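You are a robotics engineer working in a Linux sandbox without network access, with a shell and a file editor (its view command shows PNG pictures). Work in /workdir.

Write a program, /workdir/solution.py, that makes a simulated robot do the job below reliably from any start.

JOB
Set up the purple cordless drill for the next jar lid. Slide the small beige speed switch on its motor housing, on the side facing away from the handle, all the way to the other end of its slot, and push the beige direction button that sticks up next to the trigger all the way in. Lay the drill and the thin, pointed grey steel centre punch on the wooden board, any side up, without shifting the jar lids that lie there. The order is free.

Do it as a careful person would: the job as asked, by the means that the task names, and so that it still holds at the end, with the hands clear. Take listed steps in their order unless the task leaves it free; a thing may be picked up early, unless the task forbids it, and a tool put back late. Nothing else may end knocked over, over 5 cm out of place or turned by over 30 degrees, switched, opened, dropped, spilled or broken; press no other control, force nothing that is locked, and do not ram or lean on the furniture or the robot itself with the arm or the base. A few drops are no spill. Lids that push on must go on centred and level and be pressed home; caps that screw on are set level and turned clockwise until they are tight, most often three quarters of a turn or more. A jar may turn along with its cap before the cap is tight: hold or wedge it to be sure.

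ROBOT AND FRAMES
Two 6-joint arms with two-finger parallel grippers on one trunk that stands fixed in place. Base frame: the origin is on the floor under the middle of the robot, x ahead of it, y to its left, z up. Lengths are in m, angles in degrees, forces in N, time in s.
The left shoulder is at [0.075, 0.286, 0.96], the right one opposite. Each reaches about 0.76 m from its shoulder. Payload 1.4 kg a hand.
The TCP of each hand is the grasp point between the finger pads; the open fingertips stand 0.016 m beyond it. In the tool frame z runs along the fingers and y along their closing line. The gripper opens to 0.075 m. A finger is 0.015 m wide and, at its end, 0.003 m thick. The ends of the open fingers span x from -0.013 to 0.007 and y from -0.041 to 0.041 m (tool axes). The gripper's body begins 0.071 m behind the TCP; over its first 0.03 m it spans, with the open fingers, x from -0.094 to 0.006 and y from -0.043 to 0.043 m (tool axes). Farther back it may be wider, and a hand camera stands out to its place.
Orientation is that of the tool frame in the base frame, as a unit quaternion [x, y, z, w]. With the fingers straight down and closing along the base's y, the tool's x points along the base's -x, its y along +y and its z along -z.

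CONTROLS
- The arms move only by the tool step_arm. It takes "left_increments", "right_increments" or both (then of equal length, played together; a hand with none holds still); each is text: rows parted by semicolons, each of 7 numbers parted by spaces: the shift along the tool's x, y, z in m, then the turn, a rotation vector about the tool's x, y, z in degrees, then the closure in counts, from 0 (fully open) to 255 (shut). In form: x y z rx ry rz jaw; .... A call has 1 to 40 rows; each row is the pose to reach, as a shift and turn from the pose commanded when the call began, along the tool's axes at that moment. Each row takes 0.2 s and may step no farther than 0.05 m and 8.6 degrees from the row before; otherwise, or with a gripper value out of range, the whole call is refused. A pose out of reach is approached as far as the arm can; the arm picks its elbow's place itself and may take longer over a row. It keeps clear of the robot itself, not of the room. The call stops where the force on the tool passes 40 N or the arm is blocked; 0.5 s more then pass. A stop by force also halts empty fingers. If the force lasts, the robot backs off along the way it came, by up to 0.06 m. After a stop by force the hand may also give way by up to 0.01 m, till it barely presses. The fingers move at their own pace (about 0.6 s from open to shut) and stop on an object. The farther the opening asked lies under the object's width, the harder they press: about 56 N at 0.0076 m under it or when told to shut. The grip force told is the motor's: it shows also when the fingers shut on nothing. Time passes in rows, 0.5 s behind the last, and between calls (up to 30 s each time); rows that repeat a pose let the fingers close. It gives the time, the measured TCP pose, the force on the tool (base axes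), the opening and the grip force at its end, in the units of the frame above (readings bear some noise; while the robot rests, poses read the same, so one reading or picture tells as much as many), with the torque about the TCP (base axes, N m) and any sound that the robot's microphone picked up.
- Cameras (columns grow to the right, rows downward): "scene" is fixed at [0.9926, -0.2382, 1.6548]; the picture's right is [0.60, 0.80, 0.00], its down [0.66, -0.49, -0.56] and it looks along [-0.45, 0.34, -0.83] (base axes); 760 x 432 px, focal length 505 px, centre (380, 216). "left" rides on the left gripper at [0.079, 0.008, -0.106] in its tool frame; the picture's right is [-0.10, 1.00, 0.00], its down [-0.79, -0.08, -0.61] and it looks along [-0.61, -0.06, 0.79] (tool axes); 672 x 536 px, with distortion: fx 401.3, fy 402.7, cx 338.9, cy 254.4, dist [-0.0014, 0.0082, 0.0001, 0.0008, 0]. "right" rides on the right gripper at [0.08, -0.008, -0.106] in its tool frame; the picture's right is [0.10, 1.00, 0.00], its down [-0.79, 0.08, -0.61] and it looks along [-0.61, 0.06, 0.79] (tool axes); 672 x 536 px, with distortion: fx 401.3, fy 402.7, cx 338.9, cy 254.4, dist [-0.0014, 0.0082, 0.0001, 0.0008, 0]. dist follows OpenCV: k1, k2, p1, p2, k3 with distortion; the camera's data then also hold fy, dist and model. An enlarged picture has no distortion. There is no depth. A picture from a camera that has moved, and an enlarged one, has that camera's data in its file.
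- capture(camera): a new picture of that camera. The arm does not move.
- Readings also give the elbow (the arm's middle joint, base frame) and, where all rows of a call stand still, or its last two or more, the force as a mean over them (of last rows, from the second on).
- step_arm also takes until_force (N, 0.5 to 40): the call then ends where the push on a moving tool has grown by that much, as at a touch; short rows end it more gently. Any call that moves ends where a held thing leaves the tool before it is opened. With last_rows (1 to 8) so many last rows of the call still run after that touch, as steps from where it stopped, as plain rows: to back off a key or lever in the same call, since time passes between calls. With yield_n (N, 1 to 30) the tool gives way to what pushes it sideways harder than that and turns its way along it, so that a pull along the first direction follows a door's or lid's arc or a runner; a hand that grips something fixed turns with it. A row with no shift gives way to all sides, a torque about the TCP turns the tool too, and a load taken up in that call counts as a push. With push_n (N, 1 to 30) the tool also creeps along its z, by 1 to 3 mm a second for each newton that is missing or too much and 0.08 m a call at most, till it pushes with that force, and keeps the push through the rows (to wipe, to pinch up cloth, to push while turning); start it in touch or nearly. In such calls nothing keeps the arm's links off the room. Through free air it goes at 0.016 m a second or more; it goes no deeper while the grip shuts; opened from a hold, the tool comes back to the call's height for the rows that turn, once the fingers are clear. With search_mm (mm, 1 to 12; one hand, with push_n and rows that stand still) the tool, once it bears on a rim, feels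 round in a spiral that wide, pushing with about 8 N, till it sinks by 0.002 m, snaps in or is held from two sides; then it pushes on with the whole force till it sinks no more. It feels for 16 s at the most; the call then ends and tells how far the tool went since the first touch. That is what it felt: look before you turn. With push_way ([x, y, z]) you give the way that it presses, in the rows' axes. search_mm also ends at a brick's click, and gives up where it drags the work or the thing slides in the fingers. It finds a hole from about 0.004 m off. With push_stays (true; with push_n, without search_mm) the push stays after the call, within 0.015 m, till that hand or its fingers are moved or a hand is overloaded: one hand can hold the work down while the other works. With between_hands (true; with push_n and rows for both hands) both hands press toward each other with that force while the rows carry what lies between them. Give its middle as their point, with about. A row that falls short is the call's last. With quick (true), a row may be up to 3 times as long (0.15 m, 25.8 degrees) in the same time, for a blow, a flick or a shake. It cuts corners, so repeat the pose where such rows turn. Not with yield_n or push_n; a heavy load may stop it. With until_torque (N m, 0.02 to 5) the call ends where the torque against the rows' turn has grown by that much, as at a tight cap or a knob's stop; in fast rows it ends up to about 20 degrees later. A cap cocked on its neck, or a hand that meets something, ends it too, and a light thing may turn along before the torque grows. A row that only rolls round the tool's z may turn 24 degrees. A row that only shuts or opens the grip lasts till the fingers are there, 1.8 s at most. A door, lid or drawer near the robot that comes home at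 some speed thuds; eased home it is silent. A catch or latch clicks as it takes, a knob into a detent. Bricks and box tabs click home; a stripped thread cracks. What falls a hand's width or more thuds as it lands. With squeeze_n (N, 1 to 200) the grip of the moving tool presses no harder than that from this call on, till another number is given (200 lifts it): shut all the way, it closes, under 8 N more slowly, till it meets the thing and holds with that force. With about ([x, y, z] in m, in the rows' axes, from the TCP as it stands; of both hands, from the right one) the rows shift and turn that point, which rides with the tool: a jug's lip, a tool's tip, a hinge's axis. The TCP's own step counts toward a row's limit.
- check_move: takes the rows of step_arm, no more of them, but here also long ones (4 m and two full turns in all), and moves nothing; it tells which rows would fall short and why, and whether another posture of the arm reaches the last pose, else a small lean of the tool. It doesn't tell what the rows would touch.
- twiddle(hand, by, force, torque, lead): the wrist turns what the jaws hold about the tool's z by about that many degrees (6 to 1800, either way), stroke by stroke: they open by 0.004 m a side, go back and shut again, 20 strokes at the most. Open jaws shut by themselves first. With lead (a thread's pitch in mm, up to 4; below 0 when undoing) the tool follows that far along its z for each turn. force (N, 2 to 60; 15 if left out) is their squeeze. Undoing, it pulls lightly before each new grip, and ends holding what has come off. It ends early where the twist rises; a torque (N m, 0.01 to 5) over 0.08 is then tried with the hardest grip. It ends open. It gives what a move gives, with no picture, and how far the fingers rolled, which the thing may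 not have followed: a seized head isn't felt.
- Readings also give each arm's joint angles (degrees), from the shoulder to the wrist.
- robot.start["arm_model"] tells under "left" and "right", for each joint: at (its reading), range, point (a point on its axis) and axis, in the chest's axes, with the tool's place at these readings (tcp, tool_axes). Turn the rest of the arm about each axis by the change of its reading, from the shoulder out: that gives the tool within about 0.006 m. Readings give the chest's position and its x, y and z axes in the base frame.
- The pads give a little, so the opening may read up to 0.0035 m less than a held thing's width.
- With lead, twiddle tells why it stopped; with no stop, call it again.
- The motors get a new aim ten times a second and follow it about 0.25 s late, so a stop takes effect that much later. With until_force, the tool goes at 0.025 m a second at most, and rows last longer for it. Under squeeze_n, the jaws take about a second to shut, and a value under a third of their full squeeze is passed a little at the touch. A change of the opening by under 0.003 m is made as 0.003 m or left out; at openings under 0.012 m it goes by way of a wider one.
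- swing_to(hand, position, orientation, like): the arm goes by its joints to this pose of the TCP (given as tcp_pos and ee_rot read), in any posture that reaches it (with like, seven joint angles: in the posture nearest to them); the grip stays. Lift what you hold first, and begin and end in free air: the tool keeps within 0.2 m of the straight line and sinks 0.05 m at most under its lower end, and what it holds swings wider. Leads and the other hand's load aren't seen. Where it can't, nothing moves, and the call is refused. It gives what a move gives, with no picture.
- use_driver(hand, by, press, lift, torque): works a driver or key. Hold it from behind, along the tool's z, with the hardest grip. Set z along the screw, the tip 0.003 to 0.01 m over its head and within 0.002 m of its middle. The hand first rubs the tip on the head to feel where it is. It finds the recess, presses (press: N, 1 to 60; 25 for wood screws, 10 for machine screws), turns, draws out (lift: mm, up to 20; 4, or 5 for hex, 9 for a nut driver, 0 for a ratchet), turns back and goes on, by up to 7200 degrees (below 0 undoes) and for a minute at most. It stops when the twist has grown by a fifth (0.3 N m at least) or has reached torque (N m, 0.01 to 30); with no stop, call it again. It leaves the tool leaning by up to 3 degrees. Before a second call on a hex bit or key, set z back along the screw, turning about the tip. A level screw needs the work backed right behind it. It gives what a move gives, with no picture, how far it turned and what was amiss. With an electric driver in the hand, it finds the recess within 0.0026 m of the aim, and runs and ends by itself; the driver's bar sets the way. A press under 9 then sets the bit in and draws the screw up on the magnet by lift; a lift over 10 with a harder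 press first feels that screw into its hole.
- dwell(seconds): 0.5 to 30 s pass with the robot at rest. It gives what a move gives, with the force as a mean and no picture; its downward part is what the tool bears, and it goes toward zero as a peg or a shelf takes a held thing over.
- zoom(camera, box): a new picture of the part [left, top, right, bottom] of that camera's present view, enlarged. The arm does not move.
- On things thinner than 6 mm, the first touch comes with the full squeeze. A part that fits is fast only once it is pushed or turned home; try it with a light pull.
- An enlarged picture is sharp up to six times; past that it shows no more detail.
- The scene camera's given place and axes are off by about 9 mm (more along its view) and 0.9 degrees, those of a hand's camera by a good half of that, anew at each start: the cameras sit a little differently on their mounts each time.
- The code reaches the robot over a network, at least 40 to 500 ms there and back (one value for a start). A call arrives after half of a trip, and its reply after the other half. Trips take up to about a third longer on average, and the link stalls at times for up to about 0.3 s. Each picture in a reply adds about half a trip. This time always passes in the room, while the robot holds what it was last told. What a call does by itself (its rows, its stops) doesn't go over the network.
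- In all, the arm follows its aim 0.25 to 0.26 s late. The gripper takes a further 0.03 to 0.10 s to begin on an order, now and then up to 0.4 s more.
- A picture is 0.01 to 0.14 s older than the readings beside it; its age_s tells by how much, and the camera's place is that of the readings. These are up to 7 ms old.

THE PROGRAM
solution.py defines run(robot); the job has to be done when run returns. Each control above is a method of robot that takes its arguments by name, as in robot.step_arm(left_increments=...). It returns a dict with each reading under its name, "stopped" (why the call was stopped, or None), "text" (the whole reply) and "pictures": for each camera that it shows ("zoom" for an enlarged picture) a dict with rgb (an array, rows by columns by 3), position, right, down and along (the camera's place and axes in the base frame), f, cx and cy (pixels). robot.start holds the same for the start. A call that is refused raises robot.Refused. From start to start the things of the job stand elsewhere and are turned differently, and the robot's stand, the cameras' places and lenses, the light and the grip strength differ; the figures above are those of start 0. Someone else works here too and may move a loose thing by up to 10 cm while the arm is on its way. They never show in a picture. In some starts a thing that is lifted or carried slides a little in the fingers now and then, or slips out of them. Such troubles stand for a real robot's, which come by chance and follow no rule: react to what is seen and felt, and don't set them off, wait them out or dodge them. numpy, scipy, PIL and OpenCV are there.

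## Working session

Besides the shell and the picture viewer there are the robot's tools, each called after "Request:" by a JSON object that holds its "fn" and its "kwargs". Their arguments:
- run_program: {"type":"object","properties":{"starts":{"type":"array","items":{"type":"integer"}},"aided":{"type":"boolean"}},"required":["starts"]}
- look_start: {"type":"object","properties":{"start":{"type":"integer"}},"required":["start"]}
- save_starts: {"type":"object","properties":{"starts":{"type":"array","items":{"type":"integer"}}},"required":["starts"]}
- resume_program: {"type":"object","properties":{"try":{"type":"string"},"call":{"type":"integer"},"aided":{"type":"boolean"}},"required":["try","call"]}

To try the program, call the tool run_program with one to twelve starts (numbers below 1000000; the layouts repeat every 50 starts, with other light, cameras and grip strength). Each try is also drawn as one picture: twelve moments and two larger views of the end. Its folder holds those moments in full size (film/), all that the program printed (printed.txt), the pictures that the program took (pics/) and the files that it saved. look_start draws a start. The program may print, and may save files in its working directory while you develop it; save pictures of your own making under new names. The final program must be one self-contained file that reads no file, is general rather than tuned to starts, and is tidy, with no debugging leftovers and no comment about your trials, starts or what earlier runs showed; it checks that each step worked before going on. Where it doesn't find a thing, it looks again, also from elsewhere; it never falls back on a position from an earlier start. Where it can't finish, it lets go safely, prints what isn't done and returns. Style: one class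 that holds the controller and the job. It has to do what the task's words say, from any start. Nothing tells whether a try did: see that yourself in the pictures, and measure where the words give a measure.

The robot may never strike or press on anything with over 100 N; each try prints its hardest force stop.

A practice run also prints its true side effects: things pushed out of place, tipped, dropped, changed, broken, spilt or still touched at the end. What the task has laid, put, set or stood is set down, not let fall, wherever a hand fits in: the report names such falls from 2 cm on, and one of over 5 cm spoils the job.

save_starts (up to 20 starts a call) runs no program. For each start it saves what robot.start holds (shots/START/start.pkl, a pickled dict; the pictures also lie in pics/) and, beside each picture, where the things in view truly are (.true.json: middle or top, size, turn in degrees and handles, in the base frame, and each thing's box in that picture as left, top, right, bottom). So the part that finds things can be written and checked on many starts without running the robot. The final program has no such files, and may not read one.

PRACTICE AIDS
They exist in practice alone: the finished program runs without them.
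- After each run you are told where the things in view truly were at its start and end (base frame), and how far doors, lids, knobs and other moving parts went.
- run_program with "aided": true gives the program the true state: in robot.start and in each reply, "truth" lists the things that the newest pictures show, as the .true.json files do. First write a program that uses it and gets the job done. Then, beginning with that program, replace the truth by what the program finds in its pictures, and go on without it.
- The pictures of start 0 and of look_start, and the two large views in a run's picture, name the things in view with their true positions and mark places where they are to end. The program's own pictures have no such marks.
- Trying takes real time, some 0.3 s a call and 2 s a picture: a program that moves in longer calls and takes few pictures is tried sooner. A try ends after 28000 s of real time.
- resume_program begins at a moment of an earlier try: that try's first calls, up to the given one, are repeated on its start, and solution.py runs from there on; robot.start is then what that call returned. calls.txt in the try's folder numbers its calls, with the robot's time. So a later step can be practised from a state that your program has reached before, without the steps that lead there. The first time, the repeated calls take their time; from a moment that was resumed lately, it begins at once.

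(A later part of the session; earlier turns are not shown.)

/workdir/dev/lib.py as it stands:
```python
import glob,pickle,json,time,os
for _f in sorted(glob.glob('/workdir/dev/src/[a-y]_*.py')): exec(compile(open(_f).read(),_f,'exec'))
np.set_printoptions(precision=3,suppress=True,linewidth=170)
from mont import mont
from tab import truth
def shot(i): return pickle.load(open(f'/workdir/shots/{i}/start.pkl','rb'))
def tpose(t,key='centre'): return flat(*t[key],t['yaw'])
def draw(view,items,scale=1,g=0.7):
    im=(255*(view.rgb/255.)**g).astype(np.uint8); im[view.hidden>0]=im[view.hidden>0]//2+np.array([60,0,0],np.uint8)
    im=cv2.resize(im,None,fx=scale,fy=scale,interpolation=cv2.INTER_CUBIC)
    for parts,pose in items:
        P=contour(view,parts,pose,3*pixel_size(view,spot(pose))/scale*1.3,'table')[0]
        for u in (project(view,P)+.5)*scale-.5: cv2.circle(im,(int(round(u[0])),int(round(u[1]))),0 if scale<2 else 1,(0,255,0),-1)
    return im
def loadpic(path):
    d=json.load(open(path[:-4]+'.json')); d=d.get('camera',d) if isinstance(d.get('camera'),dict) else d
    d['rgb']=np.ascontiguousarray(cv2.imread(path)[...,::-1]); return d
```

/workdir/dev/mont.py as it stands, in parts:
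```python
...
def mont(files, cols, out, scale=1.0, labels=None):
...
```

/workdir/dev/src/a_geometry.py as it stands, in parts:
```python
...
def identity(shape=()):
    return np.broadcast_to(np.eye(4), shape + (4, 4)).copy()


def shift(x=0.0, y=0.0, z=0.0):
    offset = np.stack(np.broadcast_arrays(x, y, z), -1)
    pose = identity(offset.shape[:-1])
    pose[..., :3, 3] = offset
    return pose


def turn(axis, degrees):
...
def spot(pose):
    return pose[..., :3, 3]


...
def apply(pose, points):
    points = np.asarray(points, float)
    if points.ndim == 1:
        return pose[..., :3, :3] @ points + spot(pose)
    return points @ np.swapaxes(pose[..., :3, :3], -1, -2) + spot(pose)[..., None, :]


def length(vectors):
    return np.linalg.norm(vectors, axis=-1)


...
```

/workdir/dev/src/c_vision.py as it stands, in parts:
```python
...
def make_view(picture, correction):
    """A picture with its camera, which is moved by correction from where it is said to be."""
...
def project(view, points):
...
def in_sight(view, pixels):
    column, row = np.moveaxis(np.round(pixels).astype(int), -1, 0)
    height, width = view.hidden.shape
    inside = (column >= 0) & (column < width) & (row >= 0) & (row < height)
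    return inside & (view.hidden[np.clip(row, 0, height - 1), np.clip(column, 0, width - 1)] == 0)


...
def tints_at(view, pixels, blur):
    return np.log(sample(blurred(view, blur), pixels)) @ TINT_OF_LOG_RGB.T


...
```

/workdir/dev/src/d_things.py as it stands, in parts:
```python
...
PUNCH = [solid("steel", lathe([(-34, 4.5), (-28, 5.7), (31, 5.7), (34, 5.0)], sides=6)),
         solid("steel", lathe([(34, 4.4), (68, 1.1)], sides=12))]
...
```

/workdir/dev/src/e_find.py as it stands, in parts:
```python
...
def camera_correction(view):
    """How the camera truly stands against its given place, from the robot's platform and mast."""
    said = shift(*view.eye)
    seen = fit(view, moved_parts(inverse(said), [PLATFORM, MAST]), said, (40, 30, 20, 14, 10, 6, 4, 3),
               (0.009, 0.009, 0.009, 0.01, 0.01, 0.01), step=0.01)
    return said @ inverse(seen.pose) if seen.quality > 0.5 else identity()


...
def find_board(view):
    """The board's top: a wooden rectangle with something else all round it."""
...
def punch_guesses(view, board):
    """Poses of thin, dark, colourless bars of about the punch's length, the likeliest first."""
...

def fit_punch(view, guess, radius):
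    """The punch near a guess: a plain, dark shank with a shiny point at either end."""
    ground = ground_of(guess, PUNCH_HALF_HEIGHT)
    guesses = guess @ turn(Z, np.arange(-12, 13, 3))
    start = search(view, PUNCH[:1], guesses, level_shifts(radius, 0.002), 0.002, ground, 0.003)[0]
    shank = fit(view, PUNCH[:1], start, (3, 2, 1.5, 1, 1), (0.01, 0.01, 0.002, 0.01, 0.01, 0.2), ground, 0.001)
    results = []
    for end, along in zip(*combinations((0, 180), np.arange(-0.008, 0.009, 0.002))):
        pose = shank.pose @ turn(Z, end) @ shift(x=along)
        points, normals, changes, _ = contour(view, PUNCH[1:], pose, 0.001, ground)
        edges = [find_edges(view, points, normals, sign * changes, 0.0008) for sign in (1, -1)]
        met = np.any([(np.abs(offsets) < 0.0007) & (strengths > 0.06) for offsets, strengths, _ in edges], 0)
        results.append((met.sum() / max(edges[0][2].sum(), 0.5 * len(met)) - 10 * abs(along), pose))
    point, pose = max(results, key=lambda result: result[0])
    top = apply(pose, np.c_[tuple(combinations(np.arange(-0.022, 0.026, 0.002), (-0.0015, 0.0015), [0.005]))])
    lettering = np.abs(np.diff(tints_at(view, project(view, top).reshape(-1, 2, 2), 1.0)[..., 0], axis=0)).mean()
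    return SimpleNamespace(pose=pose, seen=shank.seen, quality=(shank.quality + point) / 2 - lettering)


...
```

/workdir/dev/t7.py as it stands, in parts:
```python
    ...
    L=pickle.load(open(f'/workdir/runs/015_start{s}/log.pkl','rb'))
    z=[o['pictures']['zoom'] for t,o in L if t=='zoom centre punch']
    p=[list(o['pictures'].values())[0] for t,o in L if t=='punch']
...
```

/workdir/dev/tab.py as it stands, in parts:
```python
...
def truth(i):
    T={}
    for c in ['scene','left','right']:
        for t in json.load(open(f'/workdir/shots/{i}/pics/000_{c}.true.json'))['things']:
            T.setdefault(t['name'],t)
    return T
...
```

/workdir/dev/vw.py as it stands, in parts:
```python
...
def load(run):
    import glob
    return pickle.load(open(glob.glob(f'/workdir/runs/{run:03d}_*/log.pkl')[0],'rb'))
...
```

```bash
cd /workdir/dev/src; cat f_plan.py
```

```text
# ---------------------------------------------------------------------------------- ways to handle them

STANDOFF = 0.1  # a hand lines up this far back along its fingers
FINGERTIP = np.array([0.0, 0.0, 0.016])
HANDLE_YAW = 78.0


def make_grip(point, heading, pinch, tilts, costs, hanging, side=0.0):
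    """A way to hold a thing: the fingers' pinch lies on its point.

    The thing can pivot about the closing line, so it may be taken and set down at any of the tilts.
    In the air it hangs as if it had been taken at the tilt called hanging.
    """
    return SimpleNamespace(point=np.array(point), heading=heading, pinch=np.array(pinch), side=side,
                           tilts=np.array(tilts, float), costs=np.array(costs, float), hanging=hanging)


def tool_of(grip, stance):
    """The tool's pose for a stance: the pinch's x, y and z, the heading and the tilt."""
    x, y, z, heading, tilt = np.moveaxis(np.asarray(stance), -1, 0)
    return shift(x, y, z) @ pointing(heading, tilt, grip.side) @ shift(*-grip.pinch)


def stance_of(grip, pose, tilt):
    return np.r_[apply(pose, grip.point), yaw_of(pose) + grip.heading, tilt]


def tool_on(grip, tilt):
    """The tool's pose in the frame of the thing that it grips."""
    return tool_of(grip, stance_of(grip, identity(), tilt))


def on_handle(along):
    return apply(flat(-0.0035, 0.0007, 0, HANDLE_YAW), [along, 0, 0])


def pressing_tools():
    """Poses of the shut fingers on top of the direction button, in the drill's frame, and their costs."""
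    heading, tilt = combinations(np.arange(0, 360, 45), (0, 10, 20))
    aim = shift(0.0064, 0.0278 - 0.0016 * np.abs(np.sin(np.radians(heading))), 0.0257)
    return aim @ pointing(heading, tilt) @ shift(-0.0002 * tilt, 0, -FINGERTIP[2]), tilt / 15


def sliding_tools(way):
    """Poses in the drill's frame with the fingers' sloped edge on the housing, to push the switch that way along x."""
    swing, lean = combinations((0, -15, 15), (0, -15, 15))
    aim = shift(0.0097 - 0.0235 * way, 0.0885, 0)
    return aim @ pointing(swing - 90, 40, lean) @ shift(0.0123, 0, -0.0082), (np.abs(swing) + np.abs(lean)) / 12


FROM_MOTOR = make_grip(on_handle(-0.032), HANDLE_YAW - 180, (-0.006, 0, 0.001), (0, 10, 20, 30, 38),
                       (0, 0, 0.3, 0.8, 2), hanging=-8)
FROM_BATTERY = make_grip(on_handle(-0.023), HANDLE_YAW, (-0.005, 0, 0.002), (20, 28, 35, 42, 48),
                         (1.2, 0.5, 0, 0.5, 3), hanging=52)
COLLAR_GRIPS = [make_grip((0.059, 0.0605, 0), heading, (-0.002, 0, 0.004), [tilt], [(side / 12)**2 + tilt / 40], tilt, side)
                for heading, tilts in ((180, (10, 20, 30, 38)), (0, (0, 15)))
                for tilt, side in zip(*combinations(tilts, (0, -10, 10, -16, 16)))]
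DRILL_THING = SimpleNamespace(
    name="drill", parts=DRILL, fit=fit_drill_near, half_height=DRILL_HALF_HEIGHT, weight=10.5, mass_centre=np.array([0.015, 0.01, 0]),
    opening=FULL_OPENING, held_width=(0.034, 0.056), middle=np.zeros(3), droop=10.0, check_lift=0.0,
    feet=np.array([(-40, 60, 0), (35, 60, 0), (-40, -102, 0), (28, -102, 0)]) / 1000,
    balls=np.array([(-40, 60, 0, 31), (0, 60, 0, 33), (40, 60, 0, 30), (85, 60, 0, 19), (0, 5, 0, 26), (-12, -40, 0, 25),
                    (-24, -100, 0, 34), (12, -100, 0, 34)] + [(x, 60, 0, 8) for x in range(115, 210, 15)]) / 1000,
    grips=[FROM_MOTOR, FROM_BATTERY])
PUNCH_THING = SimpleNamespace(
    name="punch", parts=PUNCH, fit=fit_punch_near, half_height=PUNCH_HALF_HEIGHT, weight=0.5, mass_centre=np.zeros(3),
    opening=0.036, held_width=(0.005, 0.016), middle=np.array([0.017, 0, 0]), droop=0.0, check_lift=0.014,
    feet=np.array([(-34, 0, 0), (60, 0, 0)]) / 1000,
    balls=np.array([(x, 0, 0, 7) for x in range(-28, 65, 15)]) / 1000,
    grips=[make_grip((0.003, 0, -PUNCH_HALF_HEIGHT), heading, FINGERTIP + (0.006 * np.sign(tilt), 0, 0), [tilt],
                     [abs(tilt) / 25 + (side / 12)**2], tilt, side)
           for heading, tilt, side in zip(*combinations((0, 180), (-22, -10, 0, 15, 30, 38), (0, -12, 12, -24, 24)))])

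# ----------------------------------------------------------------------------------------------- planning

HOPELESS = 60.0  # the cost from which a plan isn't tried
CARRY_COST = 3.0


def risk(slack, scale):
    """The cost of having only so much room to spare."""
    return 3 * np.exp(np.minimum(-slack / scale, 3)) + 15 * (slack < 0)


def prism(area, top, bottom=0.0, pad=0.0):
    return SimpleNamespace(distance=distance_to(area), top=top, bottom=bottom, pad=pad)


def discs(centres, radius):
    return np.any([length(MAP - np.asarray(centre)[:2]) < radius for centre in centres] + [MAP[..., 0] > np.inf], 0)


def footprint(parts, pose):
    return area_under(*(apply(pose, part.corners) for part in parts))


def fixed_obstacles():
    return {"table": prism(np.ones(MAP.shape[:2], bool), TABLE_TOP),
            "platform": prism(area_under(PLATFORM.corners), PLATFORM.corners[:, 2].max(), pad=0.012,
                              bottom=PLATFORM.corners[:, 2].min()),
            "posts": prism(discs([arm_base(hand) for hand in HANDS] + [MAST.corners.mean(0)], 0.055), 2.0, BOARD_TOP)}


def obstacles_in(scene):
    """Everything that a hand or a carried thing could hit, as named upright prisms."""
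    drill, punch = scene.poses["drill"], scene.poses["punch"]
    return {**fixed_obstacles(),
            "clutter": prism(scene.clutter, TABLE_TOP + 0.022),
            "board": prism(footprint(BOARD, scene.board), BOARD_TOP),
            "lids": prism(discs(scene.lids, LID_RADIUS), BOARD_TOP + LID_HEIGHT, pad=0.008),
            "drill": prism(footprint([part for part in DRILL if part is not BIT], drill), drill[2, 3] + DRILL_HALF_HEIGHT),
            "drill bit": prism(footprint([BIT], drill), drill[2, 3] + 0.004),
            "punch": prism(footprint(PUNCH, punch), punch[2, 3] + PUNCH_HALF_HEIGHT)}


def make_scene(earlier, views, board, drill, punch):
    """All that planning needs to know of the table. Lids that were seen earlier may be hidden now."""
    lids = [lid for view in views for lid in find_lids(view, board)]
    if earlier.board is not None:
        board = board @ turn(Z, 180 * (board[:3, 0] @ earlier.board[:3, 0] < 0))
        lids += [apply(board @ inverse(earlier.board), lid) for lid in earlier.lids]
    lids = [lid for count, lid in enumerate(lids) if all(length(lid - other) > 1.5 * LID_RADIUS for other in lids[:count])]
    bare = seen = behind_things = False
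    for view in views:
        things = copy.copy(view)
        things.hidden = np.zeros_like(view.hidden)
        for parts, pose in ((DRILL, drill), (PUNCH, punch), (BOARD, board)):
            hide_parts(things, parts, pose, 3)
        covered = sample(things.hidden, project(view, map_points(TABLE_TOP))) > 0
        bare_here, seen_here = bare_table(view)
        bare, seen, behind_things = bare | bare_here, seen | seen_here & ~covered, behind_things | covered
    table = table_outline(bare | behind_things & ~seen)
    shaded = distance_to(footprint(DRILL, drill) | footprint(BOARD, board)) < 0.025
    clutter = ndimage.binary_erosion(table, iterations=3) & seen & ~bare & ~shaded
    scene = SimpleNamespace(board=board, lids=lids, poses={"drill": drill, "punch": punch}, failures=earlier.failures,
                            bare=bare, clutter=ndimage.binary_opening(clutter, np.ones((2, 2))),
                            support={TABLE_TOP: distance_to(~table) - 0.03,
                                     BOARD_TOP: edge_margin(board, map_points(BOARD_TOP)) - 0.008})
    scene.obstacles = obstacles_in(scene)
    return scene


def without(scene, thing):
    """The scene as it will be once a thing is out of the way."""
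    scene = copy.copy(scene)
    scene.obstacles = {name: obstacle for name, obstacle in scene.obstacles.items() if not name.startswith(thing.name)}
    return scene


def all_but(scene, thing):
    return list(without(scene, thing).obstacles.values())


def above(obstacles, level):
    return [obstacle for obstacle in obstacles if obstacle.top > level + 0.002]


def clearance(obstacles, balls, from_above=False):
    """The least gap between sets of balls and obstacles, in space or as seen from above."""
    cells, z = cells_of(balls), balls[..., 2]
    gap = np.full(z.shape, np.inf)
    for obstacle in obstacles:
        rise = 0 if from_above else np.maximum(np.maximum(z - obstacle.top, obstacle.bottom - z), 0)
        gap = np.minimum(gap, np.hypot(obstacle.distance[cells], rise) - obstacle.pad)
    return (gap - balls[..., 3]).min(-1)


def reach_risk(hand, tools):
    joints, stretch = solve_joints(hand, tools)
    room = np.minimum(joints - JOINT_LOW, JOINT_HIGH - joints).min(-1)
    return risk(stretch - 0.002, 0.008) + risk(room - 1, 5) + HOPELESS * ((stretch < 0) | (room < 0))


def approach_risk(scene, hand, tools, opening, obstacles, lift=0.0):
    """The cost of bringing a hand to poses along its fingers. Poses where it has failed cost more."""
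    back = tools @ shift(z=-STANDOFF)
    total = np.maximum(reach_risk(hand, tools), reach_risk(hand, back))
    open_ = total < HOPELESS
    balls = hand_balls(opening)
    stages = (shift(z=lift) @ tools[open_], tools[open_] @ shift(z=-STANDOFF / 2), back[open_])
    total[open_] += risk(np.min([clearance(obstacles, moved_balls(stage, balls)) for stage in stages], 0), 0.01)
    for failed in scene.failures[hand]:
        apart = length(spot(tools) - spot(failed)) / 0.05 + length(tools[..., :3, 2] - failed[:3, 2]) / 0.3
        total += 4 * np.exp(-apart - length(tools[..., :3, 0] - failed[:3, 0]))
    return total


def grip_risks(scene, thing, hand, grip, poses):
    """The cost of gripping a thing at each of its poses, with each tilt."""
    tools = poses[..., None, :, :] @ np.array([tool_on(grip, tilt) for tilt in grip.tilts])
    return grip.costs + approach_risk(scene, hand, tools, thing.opening, all_but(scene, thing), thing.check_lift)


def level_under(thing, poses):
    return np.where(poses[..., 2, 3] - thing.half_height > TABLE_TOP + BOARD_THICKNESS / 2, BOARD_TOP, TABLE_TOP)


def goal_risk(scene, thing, poses):
    """The cost of leaving a thing at poses. Best is the middle of the board, toward its end without lids."""
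    lids = np.sign(sum(apply(inverse(scene.board), lid)[0] for lid in scene.lids))
    local = apply(inverse(scene.board) @ poses, thing.middle)[..., :2] + (0.05 * lids, 0)
    margin = ((0.13, 0.11) - np.abs(local)).min(-1)
    on_board = (level_under(thing, poses) == BOARD_TOP) & (edge_margin(scene.board, apply(poses, thing.feet)).min(-1) > -0.01)
    return np.where(on_board, 8 * np.exp(-np.maximum(margin, 0) / 0.015) - 400 * np.minimum(margin, 0), np.inf)


def resting_risk(scene, thing, level, poses, reserved=()):
    support = scene.support[level][cells_of(apply(poses, thing.feet))].min(-1)
    gap = clearance(above(all_but(scene, thing), level) + list(reserved), moved_balls(poses, thing.balls), True)
    return risk(support, 0.012) + risk(gap, 0.016)


def resting_places(scene, thing, level, reserved=()):
    """Poses in which a thing can lie on the table or the board, and what each costs."""
    if level == BOARD_TOP:
        x, y, yaw = combinations(np.arange(-0.18, 0.181, 0.012), np.arange(-0.108, 0.109, 0.012), np.arange(0, 360, 10))
        poses = scene.board @ flat(x, y, thing.half_height, yaw)
    else:
        x, y, yaw = combinations(np.arange(0.24, 0.68, 0.02), np.arange(-0.4, 0.41, 0.02), np.arange(0, 360, 12))
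        poses = flat(x, y, level + thing.half_height, yaw)
    poses = poses[scene.support[level][cells_of(apply(poses, thing.feet))].min(-1) > 0]
    costs = resting_risk(scene, thing, level, poses, reserved)
    return poses[costs < 10], costs[costs < 10]


def goal_places(scene, thing, reserved=()):
    poses, costs = resting_places(scene, thing, BOARD_TOP, reserved)
    costs = costs + goal_risk(scene, thing, poses)
    return poses[costs < 25], costs[costs < 25]


def hanging_poses(thing, grip, tools):
    """How a thing hangs in the fingers at these tool poses: level across, and with its front end drooping."""
    pivot = flat(*grip.point, HANDLE_YAW)
    droop = pivot @ turn(X, [0.0, thing.droop]) @ inverse(pivot)
    return (tools @ inverse(tool_on(grip, grip.hanging)))[..., None, :, :] @ droop


def route_ends(option, goal, set_tilt):
    """The first and the last stance of a carry, with headings that the wrist can turn between."""
    ends = np.array([stance_of(option.grip, option.start, option.take_tilt), stance_of(option.grip, goal, set_tilt)])
    bearings = np.degrees(np.arctan2(*(ends[:, :2] - arm_base(option.hand)[:2]).T[::-1]))
    ends[:, 3] = bearings + (ends[:, 3] - bearings + 180) % 360 - 180
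    return ends


def plan_route(scene, thing, hand, grip, first, last):
    """The lowest safe way to carry a thing from one stance to another: its cost and four stances."""
    lift, lead, swing = combinations(np.arange(0.03, 0.15, 0.012), (0, 0.15, 0.3), (0, 0.5, 1))
    risen = first + lead[:, None] * (last - first)
    risen[:, 4] += swing * (grip.tilts[np.abs(grip.tilts - grip.hanging).argmin()] - risen[:, 4])
    over = np.tile(last, (len(lift), 1))
    risen[:, 2] = over[:, 2] = max(first[2], last[2]) + lift
    corners = np.stack(np.broadcast_arrays(first, risen, over, last), 1)
    levels = [stance[2] - grip.point[2] - thing.half_height for stance in (first, last)]
    obstacles = all_but(scene, thing)
    legs = ((np.linspace(0.25, 0.75, 3), above(obstacles, levels[0] + 0.004), 0.008),
            (np.linspace(0, 1, 11), obstacles, 0.012), (np.array([0.5]), above(obstacles, levels[1] + 0.004), 0.008))
    total = 12 * lift + 3 * lead + 0.2 * swing
    reach = np.zeros(len(lift))
    for leg, (shares, near, scale) in enumerate(legs):
        tools = tool_of(grip, corners[:, leg, None] + shares[:, None] * np.diff(corners, axis=1)[:, leg, None])
        load = moved_balls(hanging_poses(thing, grip, tools), thing.balls)
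        gap = np.minimum(clearance(near, load).min(-1), clearance(near, moved_balls(tools, hand_balls(thing.held_width[1]))))
        over_lids = clearance([scene.obstacles["lids"]], load, True).min((1, 2)) < 0
        total = total + risk(gap.min(1), scale) + 0.1 * thing.weight * over_lids
        reach = np.maximum(reach, reach_risk(hand, tools).max(1))
    total = total + reach
    return total.min(), corners[total.argmin()]


def carry_options(scene, thing, grips, start, goals):
    """For each hand and grip that can take a thing at start: the cost of setting it down at each goal."""
    options = []
    for hand in HANDS:
        for grip in grips:
            taking = grip_risks(scene, thing, hand, grip, start)
            if taking.min() < HOPELESS:
                options.append(SimpleNamespace(thing=thing, hand=hand, grip=grip, start=start, cost=taking.min(),
                                               take_tilt=grip.tilts[taking.argmin()]))
    options = sorted(options, key=lambda option: option.cost)[:16]
    for option in options:
        setting = grip_risks(scene, thing, option.hand, option.grip, goals)
        option.costs, option.set_tilts = CARRY_COST + option.cost + setting.min(-1), option.grip.tilts[setting.argmin(-1)]
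    return options


def make_carry(option, goal, route, load, cost):
    return SimpleNamespace(thing=option.thing, hand=option.hand, grip=option.grip, goal=goal, route=route, load=load, cost=cost)


def with_route(scene, option, goals, index):
    """The whole carry of an option to one of its goals."""
    cost, route = plan_route(scene, option.thing, option.hand, option.grip,
                             *route_ends(option, goals[index], option.set_tilts[index]))
    return make_carry(option, goals[index], route, option.thing.weight, option.costs[index] + cost)


def best_carry(scene, thing, start, goals, goal_costs, tries):
    """The best carry of a thing to any of the goals, with the goal's cost counted in; None if there is none."""
    ranked = [(option.costs[index] + goal_costs[index], option, index) for option in carry_options(scene, thing, thing.grips, start, goals)
              for index in np.argsort(option.costs + goal_costs)[:3 * tries:3]]
    best = None
    for least, option, index in sorted(ranked, key=lambda item: item[0])[:2 * tries]:
        if least < (HOPELESS if best is None else best.cost):
            carry = with_route(scene, option, goals, index)
            carry.cost += goal_costs[index]
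            if carry.cost < (HOPELESS if best is None else best.cost):
                best = carry
    return best


def press_risks(scene, hand, drills):
    tools, costs = pressing_tools()
    return costs + approach_risk(scene, hand, drills[..., None, :, :] @ tools, 0.0, all_but(scene, DRILL_THING))


def slide_risks(scene, hand, drills, way):
    tools, costs = sliding_tools(way)
    return costs + np.maximum(*(approach_risk(scene, hand, drills[..., None, :, :] @ shift(x=way * past) @ tools, 0.0,
                                              all_but(scene, DRILL_THING)) for past in (0.0, 0.04)))


def hold_risks(scene, hand, drills):
    return grip_risks(scene, DRILL_THING, hand, FROM_BATTERY, drills)


def plan_press(scene, drill):
    costs = np.array([press_risks(scene, hand, drill) for hand in HANDS])
    hand, index = np.unravel_index(costs.argmin(), costs.shape)
    return SimpleNamespace(hand=HANDS[hand], tool=pressing_tools()[0][index], cost=costs.min())


def plan_slide(scene, drill, way):
    """Which hand holds the drill down, and how, while the other slides the switch."""
    plans = []
    grip = FROM_BATTERY
    holds, slides = np.array([tool_on(grip, tilt) for tilt in grip.tilts]), sliding_tools(way)[0]
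    for hand in HANDS:
        holder = arm_balls(OTHER[hand], drill @ holds, DRILL_THING.held_width[1])[:, None]
        gap = np.minimum(*(ball_gap(holder, arm_balls(hand, drill @ slides @ shift(z=-back), 0.0)) for back in (0, STANDOFF)))
        costs = hold_risks(scene, OTHER[hand], drill)[:, None] + slide_risks(scene, hand, drill, way) + risk(gap - 0.015, 0.015)
        hold, slide = np.unravel_index(costs.argmin(), costs.shape)
        plans.append(SimpleNamespace(hand=hand, hold_tilt=grip.tilts[hold], index=slide, tool=slides[slide], cost=costs.min()))
    return min(plans, key=lambda plan: plan.cost)


def plan_carries(scene, start, press, slide_way):
    """Where to work on a drill that lies at start, and where to leave it.

    The plan's first is the carry to the work spot and its last the carry from there to the board;
    either is None if it isn't needed. press and slide_way tell what work is left.
    """
    thing = DRILL_THING
    goals, goal_costs = goal_places(scene, thing)
    table, table_costs = resting_places(scene, thing, TABLE_TOP)
    board, board_costs = resting_places(scene, thing, BOARD_TOP)
    spots = np.concatenate([start[None], table, board[::3]])
    options = carry_options(scene, thing, thing.grips, start, spots)
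    arriving = np.min([option.costs for option in options] + [np.full(len(spots), np.inf)], 0)
    resting = np.r_[0, table_costs, board_costs[::3]]
    costs = np.r_[0, arriving[1:]] + resting
    staying = goal_risk(scene, thing, spots)

    def add(more):
        open_ = np.flatnonzero(costs < HOPELESS / 2)
        costs[costs >= HOPELESS / 2] = np.inf
        costs[open_] += more(open_)

    def leaving(index):
        ways = [CARRY_COST + grip_risks(scene, thing, hand, grip, spots[index]).min(-1)
                + (grip_risks(scene, thing, hand, grip, goals).min(-1) + goal_costs).min(initial=np.inf)
                for hand in HANDS for grip in thing.grips]
        return np.minimum(np.min(ways, 0), staying[index])

    if slide_way:
        add(lambda index: np.minimum(*(hold_risks(scene, OTHER[hand], spots[index]).min(-1)
                                       + slide_risks(scene, hand, spots[index], slide_way).min(-1) for hand in HANDS)))
    if press:
        add(lambda index: np.minimum(*(press_risks(scene, hand, spots[index]).min(-1) for hand in HANDS)))
    add(leaving)

    best = SimpleNamespace(cost=2 * HOPELESS)
    for index in [0] + spread_out(spots, costs, 10):
        plan = SimpleNamespace(spot=spots[index], first=None, last=None, cost=resting[index])
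        if costs[index] >= best.cost:
            continue
        if index:
            plan.first = min((with_route(scene, option, spots, index) for option in options), key=lambda carry: carry.cost)
            plan.cost += plan.first.cost
        plan.cost += plan_slide(scene, plan.spot, slide_way).cost if slide_way else 0
        plan.cost += plan_press(scene, plan.spot).cost if press else 0
        last = best_carry(scene, thing, plan.spot, goals, goal_costs, 3)
        if last is not None and last.cost < staying[index]:
            plan.last = last
        plan.cost += plan.last.cost if plan.last else staying[index]
        best = min(best, plan, key=lambda plan: plan.cost)
    return best


def drags(scene, work_left):
    """A few short drags of the drill by its collar, to where it is easier to take or better to leave."""
    thing, start = DRILL_THING, scene.poses["drill"]
    level, collar = float(level_under(thing, start)), shift(*COLLAR_GRIPS[0].point)
    x, y, yaw = combinations(np.arange(-0.1, 0.101, 0.02), np.arange(-0.1, 0.101, 0.02), np.arange(-45, 46, 15))
    shares = np.linspace(0, 1, 5)[:, None]
    ways = shift(shares * x, shares * y) @ start @ collar @ turn(Z, shares * yaw) @ inverse(collar)
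    resting = resting_risk(scene, thing, level, ways)
    costs = CARRY_COST + 10 * np.hypot(x, y) + np.abs(yaw) / 30 + np.maximum(resting.max(0) - resting[0], resting[-1])
    goals = ways[-1]
    taking = np.min([grip_risks(scene, thing, hand, grip, goals).min(-1) for hand in HANDS for grip in thing.grips], 0)
    after = np.minimum(CARRY_COST + 2 * taking, np.inf if work_left else goal_risk(scene, thing, goals))
    options = carry_options(scene, thing, COLLAR_GRIPS, start, goals)
    found = []
    for index in spread_out(goals, costs + after + np.min([option.costs for option in options], 0), 3) if options else []:
        option = min(options, key=lambda option: option.costs[index])
        route = route_ends(option, goals[index], option.take_tilt).repeat(2, 0)
        found.append(make_carry(option, goals[index], route, 0.0, costs[index] + option.costs[index] - CARRY_COST))
    return found


def plan_drill(scene, press, slide_way):
    """The best plan for the drill; its first may also be a drag."""
    best = plan_carries(scene, scene.poses["drill"], press, slide_way)
    for drag in drags(scene, press or slide_way) if best.cost > 7 * (1 + press + abs(slide_way)) else []:
        plan = plan_carries(scene, drag.goal, press, slide_way)
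        plan.first, plan.cost = drag, plan.cost + drag.cost
        best = min(best, plan, key=lambda plan: plan.cost)
    if best.cost >= 2 * HOPELESS:
        raise RuntimeError("found no way to handle the drill")
    return best


def spread_out(poses, costs, count):
    """The indices of the cheapest poses that differ from one another."""
    costs, chosen = costs.copy(), []
    while len(chosen) < count and np.isfinite(costs.min()):
        chosen.append(costs.argmin())
        costs[length((poses - poses[chosen[-1]])[:, :3] @ [0.15, 0, 0, 1]) + length(spot(poses - poses[chosen[-1]])) < 0.06] = np.inf
    return chosen


def plan_punch(scene, drill_plan):
    """The carry of the punch to a place on the board that the drill and the hands on it won't need."""
    needed = [drill_plan.spot] + ([drill_plan.last.goal] if drill_plan.last else [])
    area = np.any([footprint(DRILL, pose) | discs(apply(pose, [on_handle(-0.03), (0.02, 0.09, 0)]), 0.04)
                   for pose in needed if level_under(DRILL_THING, pose) == BOARD_TOP], 0)
    goals, costs = goal_places(scene, PUNCH_THING, [prism(area, BOARD_TOP, pad=0.006)])
    cheapest = np.argsort(costs)[:1500]
    carry = best_carry(scene, PUNCH_THING, scene.poses["punch"], goals[cheapest], costs[cheapest], 4)
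    if carry is None:
        raise RuntimeError("found no way to carry the punch")
    return carry


def plan_travel(scene, hand, start, goal, opening, other_arm):
    """Tool poses that take a free hand from start to goal: by its joints, and lifted over what is in the way."""
    shares = np.linspace(0, 1, 17)
    first, last = solve_joints(hand, np.array([start, goal]))[0]
    lift, pull = combinations((0, 0.03, 0.06, 0.1, 0.15), (0, 0.1, 0.2))
    hump = np.clip(4 * np.minimum(shares, 1 - shares), 0, 1)
    tools = joint_frames(hand, first + shares[:, None] * (last - first))[-1]
    offsets = pull[:, None, None] * (arm_base(hand) - spot(tools)) * (1, 1, 0) + lift[:, None, None] * UP
    ways = shift(*np.moveaxis(hump[:, None] * offsets, -1, 0)) @ tools
    inner = ways[:, 1:-1]
    gap = np.minimum(clearance(scene.obstacles.values(), moved_balls(inner, hand_balls(opening))),
                     ball_gap(arm_balls(hand, inner, opening), other_arm))
    costs = (risk(gap, 0.02) + reach_risk(hand, inner)).mean(1) + 2 * lift + pull
    return np.concatenate([ways[costs.argmin(), 1:-1], goal[None]])


def parking_poses(hand, eye):
    """Tool poses beside the robot, first those in which the arm hides the least of the table from eye."""
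    heading, radius = combinations(OUTWARD[hand] * np.arange(40, 116, 15), (0.24, 0.3))
    tools = shift(*arm_base(hand)[:2], 1.03) @ turn(Z, heading) @ shift(x=radius) @ FINGERS_DOWN
    shadows = on_level(eye, arm_balls(hand, tools, FULL_OPENING)[..., :3], TABLE_TOP)
    hiding = np.exp(-(length(shadows[..., :2] - (0.5, 0)) / 0.45)**4).sum(1)
    return tools[np.argsort(hiding + np.abs(np.abs(heading) - 70) / 50 + reach_risk(hand, tools))]


def poses_before_bare_table(scene, hand):
    """Tool poses in which a hand's camera sees its open fingertips against bare table, the best first."""
    x, y, heading = combinations(np.arange(0.22, 0.55, 0.04), np.arange(-0.5, 0.51, 0.04), np.arange(-90, 91, 30))
    tools = shift(x, y, 0.92) @ pointing(heading, 0)
    behind = on_level(apply(tools, HAND_CAMERA)[:, None], apply(tools, hand_balls(FULL_OPENING)[:4, :3]), TABLE_TOP)
    costs = risk(distance_to(~scene.bare)[cells_of(behind)].min(1) - 0.02, 0.02) + length(spot(tools) - arm_base(hand))
    costs += reach_risk(hand, tools) + risk(clearance(scene.obstacles.values(), moved_balls(tools, hand_balls(FULL_OPENING))), 0.02)
    return tools[spread_out(tools, costs, 4)]
```

```bash
cd /workdir/dev; cat t23.py; echo ------; cat t24.py; echo -----; cat t14.py; echo ----; cat t18.py all18.sh; cat tab.py
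```

```text
from t14 import *
def sectors(view,pose):
    x,y=np.meshgrid(np.arange(-54,88,2.0),np.arange(-16,16.1,1.0))
    px=project(view,apply(pose,np.dstack([x,y,np.zeros_like(x)])/1000)); T=tints_at(view,px,1.0)
    inside=(np.abs(x)<28)&(np.abs(y)<3.5)
    S=[(y>9)&(np.abs(x)<34),(y<-9)&(np.abs(x)<34),(x<-42)&(np.abs(y)<4),(x>75)&(np.abs(y)<4),(np.abs(x-58)<10)&(np.abs(y-6.5)<2),(np.abs(x-58)<10)&(np.abs(y+6.5)<2)]
    g=np.median(T[np.any(S,0)],0); d=length((T-g)*(0.6,1.5,1.2))
    di=np.median(d[inside]); return di,np.array([np.median(d[s]) for s in S])/di
if __name__=='__main__':
    rows=[]
    for i in (1,2,4,7,13,19,24,30,33,37,42,44):
        L=pickle.load(open(f'/workdir/runs/015_start{i}/log.pkl','rb')); k=[t for t,o in L].index('scene'); s={**L[k-1][1],**L[k][1]}
        C=camera_correction(make_view(s['pictures']['scene'],identity())); T=truth(i)
        for t,o in L:
            if t.startswith('zoom') and t[5:] in T:
                z=make_view(o['pictures']['zoom'],C); g=tpose(T[t[5:]])@(turn(Z,90) if 'marker' in t else shift(x=0.017)@turn(Z,180)); f=fit_punch(z,g,0.03)
                rows.append((t[5:11],i,f.quality,*sectors(z,f.pose)))
            if t=='punch':
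                z=make_view(list(o['pictures'].values())[0],identity()); g=tpose(T['centre punch'])@shift(x=0.017)@turn(Z,180); f=fit_punch_near(z,g,0.036)
                rows.append(('hand',i,f.quality,*sectors(z,f.pose)))
    F=sorted(glob.glob('/workdir/runs/018_start21/pics/*.png')); C=None
    for f in F[3:]:
        if 'scene' in f:
            p=loadpic(f); C=camera_correction(make_view(p,identity())) if C is None else C; v=make_view(p,C); G=None
        elif 'zoom' in f and (int(f[-12:-9])<65 or int(f[-12:-9])>385):
            if G is None: B=find_board(v); G=punch_guesses(v,B)
            z=make_view(loadpic(f),C); g=min(G,key=lambda g:length(project(z,spot(g))-(380,216))); r=fit_punch(z,g,0.02)
            rows.append(('run',f[-12:-9],r.quality,*sectors(z,r.pose)))
    for r in sorted(rows,key=lambda r:r[0]): print(r[0],r[1],round(r[2],2),round(r[3],2),r[4].round(1))
------
from t14 import *
ims=[];labs=[]
for i in (4,19,24,33,37,42,13,1):
    L=pickle.load(open(f'/workdir/runs/015_start{i}/log.pkl','rb')); T=truth(i)
    for t,o in L:
        if t=='punch':
            z=make_view(list(o['pictures'].values())[0],identity()); g=tpose(T['centre punch'])@shift(x=0.017)@turn(Z,180); f=fit_punch_near(z,g,0.036)
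            c=project(z,spot(f.pose)).astype(int); c=np.clip(c,(70,100),(600,430))
            ims.append(draw(z,[(PUNCH[:1],f.pose)],2)[2*c[1]-200:2*c[1]+200,2*c[0]-100:2*c[0]+100]); labs.append(f'{i} {f.quality:.2f} {(1000*spot(inverse(g)@f.pose)).round().astype(int)}')
mont(ims,8,'/workdir/view/p2.png',1,labs)
-----
from lib import *
import sys
def hide(v,c,m): hide_parts(v,[SimpleNamespace(corners=c)],identity(),m)
def sview(s):
    pic=s['pictures']['scene']
    def mk(C):
        v=make_view(pic,C)
        for h in HANDS: hide_balls(v,arm_balls(h,make_pose(s[h+'_tcp_pos'],Rotation.from_quat(s[h+'_ee_rot'])),0.075))
        return v
    v=mk(camera_correction(mk(identity())))
    for p in (PLATFORM,MAST): hide(v,p.corners,3)
    return v
def wrap(a,m=360): return (a+m/2)%m-m/2
if __name__=='__main__':
  for i in map(int,sys.argv[1:]):
    s=shot(i); T=truth(i); v=sview(s); t0=time.time()
    B=find_board(v); t1=time.time(); D=find_drill(v,B); t2=time.time()
    out=[i]
    b=T['pine backing board']
    out+=['B',None if B is None else (round(1000*length(spot(B)[:2]-b['centre'][:2])),round(wrap(yaw_of(B)-b['yaw'],180)))]
    d=T.get('cordless drill')
    out+=['D',None if D is None else (round(1000*length(spot(D)-d['centre'])),round(wrap(yaw_of(D)-d['yaw'])))]
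    if D is not None:
        for p in DRILL: hide(v,apply(D,p.corners),3)
    if B is not None:
        L=apply(flat(*b['centre'][:2],0.793,b['yaw']),[[.065,-.041,0],[.157,.063,0]])
        out+=['L',[round(1000*length(L-l).min()) for l in find_lids(v,B)]]
    G=punch_guesses(v,B); p=T.get('centre punch')
    e=[round(1000*length(spot(g)-p['centre'])) for g in G] if p else []
    out+=['P',len(G),[(k,x) for k,x in enumerate(e) if x<50] if p else 'unseen',round(t1-t0,1),round(t2-t1,1),round(time.time()-t2,1)]
    print(*out,flush=True)
----
from t14 import *
def mkscene(i):
    T=truth(i); b=T['pine backing board']; B=flat(*b['centre'][:2],BOARD_TOP,b['yaw']); D=tpose(T['cordless drill']); D[2,3]=0.793
    P=tpose(T['centre punch'])@shift(x=0.017)@turn(Z,180)
    sq=abs(T['cordless drill']['yaw']-90)<1
    # table from the drill: edge 0.155 beyond its centre on the switch side
    local=(MAP-spot(D)[:2])@D[:2,:2]; table=local[...,1]<0.155
    m=[t for n,t in T.items() if n=='chalk marker']; clutter=np.zeros_like(table)
    for n,t in T.items():
        if ('marker' in n or 'sticker' in n) and 'size' in t:
            h=np.array(t['size'][:2])*500; clutter|=footprint([solid('black',block((-h[0],h[0]),(-h[1],h[1]),(0,5)))],flat(*t['centre'],t.get('yaw',0)))
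    sc=SimpleNamespace(board=B,lids=list(apply(B,[[.065,-.041,0],[.157,.063,0]])),poses={'drill':D,'punch':P},clutter=clutter,failures={h:[] for h in HANDS})
    sc.support={TABLE_TOP:distance_to(~table)-0.03,BOARD_TOP:edge_margin(B,map_points(BOARD_TOP))-0.008}
    sc.obstacles=obstacles_in(sc); sc.table=table
    return sc
def pic(sc,plan,pc):
    im=np.full(MAP.shape[:2]+(3,),60,np.uint8); im[sc.table]=220; im[sc.clutter]=(255,120,120); im[footprint(BOARD,sc.board)]=(170,120,60); im[discs(sc.lids,LID_RADIUS)]=255; im[area_under(PLATFORM.corners)]=0
    im[footprint(DRILL,sc.poses['drill'])]=(150,150,150); im[footprint(PUNCH,sc.poses['punch'])]=0
    if plan:
        if plan.first: im[footprint(DRILL,plan.first.goal)]=(0,200,200)
        im[footprint(DRILL,plan.spot)]=(0,120,255)
        if plan.last: im[footprint(DRILL,plan.last.goal)]=(130,0,200)
    if pc: im[footprint(PUNCH,pc.goal)]=(0,200,0)
    return np.ascontiguousarray(im[40:280,60:340][::-1,::-1])
def desc(c): return '-' if c is None else f"{c.hand[0]}G{int(c.grip.heading)} t{c.route[0,4]:.0f}>{c.route[-1,4]:.0f} s{c.grip.side:.0f} up{1000*(c.route[-2,2]-c.route[-1,2]):.0f} c{c.cost:.1f}"
if __name__=='__main__':
  for i in map(int,sys.argv[1:]):
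    sc=mkscene(i); t0=time.time(); keep=sc.obstacles.pop('punch'); plan=pc=None
    try:
        plan=plan_drill(sc,True,-1); t1=time.time(); sc.obstacles['punch']=keep
        sl=plan_slide(sc,plan.spot,-1); pr=plan_press(sc,plan.spot)
        print(i,f'{plan.cost:.1f}','|',desc(plan.first),'| W',spot(plan.spot)[:2].round(2),round(yaw_of(plan.spot)),f'| sl {sl.hand[0]}{sl.index} {sl.cost:.1f} pr {pr.cost:.1f} |',desc(plan.last),end=' ')
        pc=plan_punch(sc,plan); print('| P',desc(pc),f'| {t1-t0:.0f}s {time.time()-t1:.0f}s',flush=True)
    except RuntimeError as e: print(i,e,flush=True)
    cv2.imwrite(f'/tmp/plan{i}.png',pic(sc,plan,pc)[...,::-1])
python3 t18.py $(seq 0 2 49) > /tmp/p_even.txt 2>&1 & python3 t18.py $(seq 1 2 49) > /tmp/p_odd.txt 2>&1; wait; cat /tmp/p_even.txt /tmp/p_odd.txt | sort -n
import json, pickle, numpy as np, glob
def truth(i):
    T={}
    for c in ['scene','left','right']:
        for t in json.load(open(f'/workdir/shots/{i}/pics/000_{c}.true.json'))['things']:
            T.setdefault(t['name'],t)
    return T
if __name__=='__main__':
    names=set()
    for i in range(35):
        T=truth(i); names|=set(T)
        s=pickle.load(open(f'/workdir/shots/{i}/start.pkl','rb'))
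        e={'centre':None,'yaw':None,'size':None,'tilt':None,'now':None,'shut_open':None}
        d=T.get('cordless drill',e); p=T.get('centre punch',e); b=T.get('pine backing board',e)
        print(i,'drill',d['centre'],d['yaw'],d['tilt'],d['size'],'| punch',p['centre'],p['yaw'],'| board',b['centre'],b['yaw'],b['size'],'| sw',T.get('drill speed switch',e)['now'],T.get('drill direction switch',e)['now'])
    print(names)
    for i in range(35):
        s=pickle.load(open(f'/workdir/shots/{i}/start.pkl','rb'))
        print(i,s['left_tcp_pos'],s['left_ee_rot'],s['right_tcp_pos'],s['right_ee_rot'],s['pictures']['scene']['position'],s['pictures']['scene']['f'],s['pictures']['right']['f'],s['chest position'])
```

```bash
cd /workdir/dev; python3 - <<'E'
import re
p='src/e_find.py'; s=open(p).read()
s=s.replace('''def fit_punch(view, guess, radius):
    """The punch near a guess: a plain, dark shank with a shiny point at either end."""''','''def crowding(view, punch):
    """How much the ground differs from side to side round a punch, against how much the punch stands out."""
    x, y = np.meshgrid(np.arange(-54, 88, 2.0), np.arange(-16, 16.1, 1.0))
    pixels = project(view, apply(punch, np.dstack([x, y, np.zeros_like(x)]) / 1000))
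    tints, seen = tints_at(view, pixels, 1.0), in_sight(view, pixels)
    sectors = [(x < -42) & (np.abs(y) < 4), (x > 75) & (np.abs(y) < 4)]
    for side in (y, -y):
        sectors += [(side > 9) & (np.abs(x) < 34), (np.abs(side - 6.5) < 2) & (np.abs(x - 58) < 10)]
    sectors = [sector & seen for sector in sectors if (sector & seen).any()]
    if len(sectors) < 3:
        return 1.0
    difference = length((tints - np.median(tints[np.any(sectors, 0)], axis=0)) * (0.6, 1.5, 1.2))
    shank = np.percentile(difference[(np.abs(x) < 28) & (np.abs(y) < 3.5)], 80)
    return np.mean(sorted(np.median(difference[sector]) for sector in sectors)[-2:]) / max(shank, 0.5)


def fit_punch(view, guess, radius):
    """The punch near a guess: a plain, dark shank that lies by itself, with a shiny point at either end."""''')
s=s.replace('''    return SimpleNamespace(pose=pose, seen=shank.seen, quality=(shank.quality + point) / 2 - lettering)''','''    quality = (shank.quality + point) / 2 - lettering - 0.4 * crowding(view, pose)
    return SimpleNamespace(pose=pose, seen=shank.seen, quality=quality)''')
open(p,'w').write(s)
E
cat > t25.py <<'E'
from t14 import *
rows=[]
for i in (1,2,4,7,13,19,24,30,33,37,42,44):
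    L=pickle.load(open(f'/workdir/runs/015_start{i}/log.pkl','rb')); k=[t for t,o in L].index('scene'); s={**L[k-1][1],**L[k][1]}
    C=camera_correction(make_view(s['pictures']['scene'],identity())); T=truth(i)
    for t,o in L:
        if t.startswith('zoom') and t[5:] in T:
            z=make_view(o['pictures']['zoom'],C); g=tpose(T[t[5:]])@(turn(Z,90) if 'marker' in t else shift(x=0.017)@turn(Z,180)); f=fit_punch(z,g,0.03)
            rows.append((t[5:11],i,f.quality,crowding(z,f.pose)))
F=sorted(glob.glob('/workdir/runs/018_start21/pics/*.png')); C=None
for f in F[3:]:
    if 'scene' in f:
        p=loadpic(f); C=camera_correction(make_view(p,identity())) if C is None else C; v=make_view(p,C); G=None
    elif 'zoom' in f:
        if G is None: B=find_board(v); G=punch_guesses(v,B)
        z=make_view(loadpic(f),C); g=min(G,key=lambda g:length(project(z,spot(g))-(380,216))); r=fit_punch(z,g,0.02)
        rows.append(('run',f[-12:-9]+str((spot(r.pose)[:2]*1000).round().astype(int)),r.quality,crowding(z,r.pose)))
for r in sorted(rows,key=lambda r:r[0]): print(r[0],r[1],round(r[2],2),round(r[3],2),end=' | ')
E
python3 t25.py
```

```text
centre 1 0.58 0.16 | centre 2 0.52 0.16 | centre 4 0.49 0.43 | centre 7 0.48 0.19 | centre 13 0.81 0.18 | centre 19 0.03 0.19 | centre 24 0.63 0.15 | centre 30 0.43 0.18 | centre 33 0.5 0.13 | centre 37 0.8 0.07 | centre 42 0.64 0.11 | centre 44 0.54 0.2 | chalk  1 -0.07 1.02 | chalk  2 -0.34 0.45 | chalk  4 -0.02 0.65 | chalk  13 0.21 0.26 | chalk  19 0.04 0.63 | chalk  24 -0.09 1.02 | chalk  30 -0.29 0.7 | chalk  33 0.07 0.34 | chalk  37 -0.24 1.2 | chalk  42 -0.4 1.0 | chalk  44 -0.47 1.0 | run 006[169 672] -0.03 0.96 | run 007[298  98] 0.69 0.16 | run 051[445 232] 0.4 0.21 | run 052[169 673] -0.05 0.96 | run 053[-41 622] 0.02 0.79 |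 run 054[331 654] -0.09 1.11 | run 055[248 493] -0.04 0.54 | run 056[ 87 570] -0.0 1.01 | run 057[ 419 -275] -0.26 1.13 | run 058[552   9] -0.24 1.31 | run 059[718 125] -0.15 1.23 | run 060[263 376] -0.34 0.65 | run 062[357 360] -0.46 1.26 | run 063[1076  407] 0.0 0.51 | run 075[444 233] 0.3 0.22 | run 076[169 673] 0.01 0.95 | run 077[-51 630] 0.05 0.76 | run 078[330 655] -0.06 1.08 | run 079[243 499] -0.05 0.55 | run 080[ 84 567] 0.01 1.04 | run 081[ 419 -275] -0.26 1.14 | run 082[553  10] -0.25 1.32 | run 083[711 120] -0.18 1.18 | run 084[263 376] -0.35 0.66 | run 086[357 360] -0.44 1.28 | run 087[1081  402] -0.25 1.21 | run 096[439 232] 0.39 0.25 | run 097[169 673] 0.04 0.96 | run 098[-50 629] 0.06 0.81 | run 099[329 655] -0.08 1.07 | run 100[243 499] -0.04 0.54 | run 101[ 86 570] -0.03 1.02 | run 102[ 419 -275] -0.28 1.14 | run 103[553  10] -0.21 1.32 | run 104[718 125] -0.18 1.22 | run 105[263 376] -0.35 0.66 | run 106[357 360] -0.46 1.27 | run 107[1079  404] -0.15 0.9 | run 116[440 232] 0.32 0.25 | run 117[170 673] 0.06 0.94 | run 118[-47 626] 0.03 0.88 | run 119[331 654] -0.12 1.11 | run 120[243 499] -0.06 0.55 | run 121[ 84 567] -0.03 1.02 | run 122[ 415 -275] -0.28 1.14 | run 123[553  10] -0.26 1.32 | run 124[719 126] -0.22 1.24 | run 125[263 376] -0.35 0.66 | run 126[357 360] -0.46 1.3 | run 127[1078  406] -0.03 0.61 | run 136[440 232] 0.36 0.25 | run 137[170 673] 0.0 0.94 | run 138[-54 632] 0.04 0.78 | run 139[328 656] -0.02 1.0 | run 140[239 504] -0.06 0.54 | run 141[ 86 570] 0.01 1.04 | run 142[ 413 -276] -0.27 1.15 | run 143[553  10] -0.23 1.32 | run 144[718 125] -0.19 1.22 | run 145[261 375] -0.35 0.67 | run 146[1081  402] -0.27 1.2 | run 147[359 361] -0.46 1.26 | run 155[439 232] 0.37 0.25 | run 156[168 672] 0.03 0.79 | run 157[-46 626] 0.02 0.87 | run 158[328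 656] -0.06 1.02 | run 159[248 493] -0.04 0.56 | run 160[ 83 565] -0.03 1.07 | run 161[ 420 -275] -0.27 1.14 | run 162[555  11] -0.26 1.32 | run 163[719 126] -0.2 1.24 | run 164[263 376] -0.23 0.43 | run 165[357 359] -0.51 1.39 | run 166[1093  391] 0.08 0.47 | run 193[440 232] 0.36 0.25 | run 194[170 673] -0.02 0.96 | run 195[-47 626] 0.01 0.85 | run 196[329 655] -0.05 1.07 | run 197[244 499] -0.03 0.54 | run 198[ 89 573] -0.06 1.06 | run 199[ 415 -275] -0.27 1.16 | run 200[555  11] -0.2 1.27 | run 201[418 -78] -0.02 0.83 | run 202[718 125] -0.17 1.22 | run 203[263 376] -0.34 0.65 | run 204[355 359] -0.45 1.28 | run 225[ 88 568] 0.0 1.02 | run 226[440 232] 0.38 0.25 | run 227[177 679] 0.01 0.94 | run 228[  3 585] 0.07 0.68 | run 229[328 656] -0.05 0.99 | run 230[248 493] -0.05 0.54 | run 231[ 419 -275] -0.26 1.16 | run 232[418 -78] -0.01 0.83 | run 233[555  11] -0.22 1.27 | run 234[718 125] -0.19 1.22 | run 235[263 376] -0.36 0.65 | run 236[1093  391] 0.14 0.25 | run 260[439 232] 0.39 0.26 | run 261[171 671] 0.01 0.95 | run 262[ -1 588] 0.11 0.69 | run 263[329 655] -0.08 1.08 | run 264[244 499] -0.03 0.54 | run 265[ 86 565] -0.03 1.03 | run 266[ 420 -275] -0.28 1.16 | run 267[426 -74] -0.05 0.85 | run 268[555  11] -0.22 1.27 | run 269[718 125] -0.17 1.22 | run 270[266 379] -0.34 0.65 | run 271[353 358] -0.45 1.25 | run 286[ 87 569] -0.0 1.02 | run 287[437 232] 0.34 0.29 | run 288[172 675] 0.03 0.89 | run 289[-40 621] 0.02 0.79 | run 290[328 656] -0.05 0.99 | run 291[250 491] -0.12 0.72 | run 292[ 419 -275] -0.28 1.16 | run 293[418 -78] 0.01 0.83 | run 294[555  11] -0.24 1.27 | run 295[718 125] -0.19 1.21 | run 296[263 376] -0.37 0.65 | run 297[358 361] -0.45 1.25 | run 301[ 87 569] -0.02 1.01 | run 302[441 232] 0.35 0.24 | run 303[175 677] 0.01 0.89 | run 304[-41 622] 0.06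 0.78 | run 305[328 656] -0.04 1.0 | run 306[243 499] -0.06 0.55 | run 307[ 418 -275] -0.28 1.19 | run 308[557  13] -0.23 1.25 | run 309[420 -77] -0.06 0.83 | run 310[718 125] -0.21 1.23 | run 311[356 360] -0.47 1.28 | run 312[263 376] -0.28 0.42 | run 358[440 232] 0.36 0.25 | run 359[174 676] -0.03 0.9 | run 360[-49 628] 0.06 0.78 | run 361[331 654] -0.09 1.12 | run 362[249 493] -0.04 0.59 | run 363[ 85 568] -0.01 0.94 | run 364[ 419 -275] -0.27 1.15 | run 365[427 -74] -0.07 0.83 | run 366[553  10] -0.2 1.27 | run 367[714 123] -0.19 1.2 | run 368[357 359] -0.48 1.31 | run 369[261 375] -0.34 0.66 | run 390[439 232] 0.37 0.26 | run 391[171 673] 0.03 0.9 | run 392[-52 630] 0.05 0.77 | run 393[326 657] -0.07 0.97 | run 394[241 502] -0.07 0.54 | run 395[ 98 582] -0.03 1.03 | run 396[658 233] 0.11 0.73 | run 397[ 419 -275] -0.27 1.16 | run 398[555  11] -0.21 1.24 | run 399[263 376] -0.35 0.66 | run 400[357 360] -0.44 1.24 | run 401[1076  408] 0.01 0.51 | 
```

```bash
cd /workdir/dev; grep -n "def crowding" src/e_find.py
cat > t26.py <<'E'
from t14 import *
ims=[];labs=[]
for i in (19,4,30,13):
    L=pickle.load(open(f'/workdir/runs/015_start{i}/log.pkl','rb')); k=[t for t,o in L].index('scene'); s={**L[k-1][1],**L[k][1]}
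    C=camera_correction(make_view(s['pictures']['scene'],identity())); T=truth(i)
    for t,o in L:
        if t=='zoomcentre punch' or t=='zoom centre punch':
            z=make_view(o['pictures']['zoom'],C); g=tpose(T['centre punch'])@shift(x=0.017)@turn(Z,180); f=fit_punch(z,g,0.03)
            ims.append(draw(z,[(PUNCH,f.pose)],1)); labs.append(f'{i} {f.quality:.2f}')
mont(ims,2,'/workdir/view/p3.png',0.7,labs)
E
python3 t26.py
```

```text
154:def crowding(view, punch):
```

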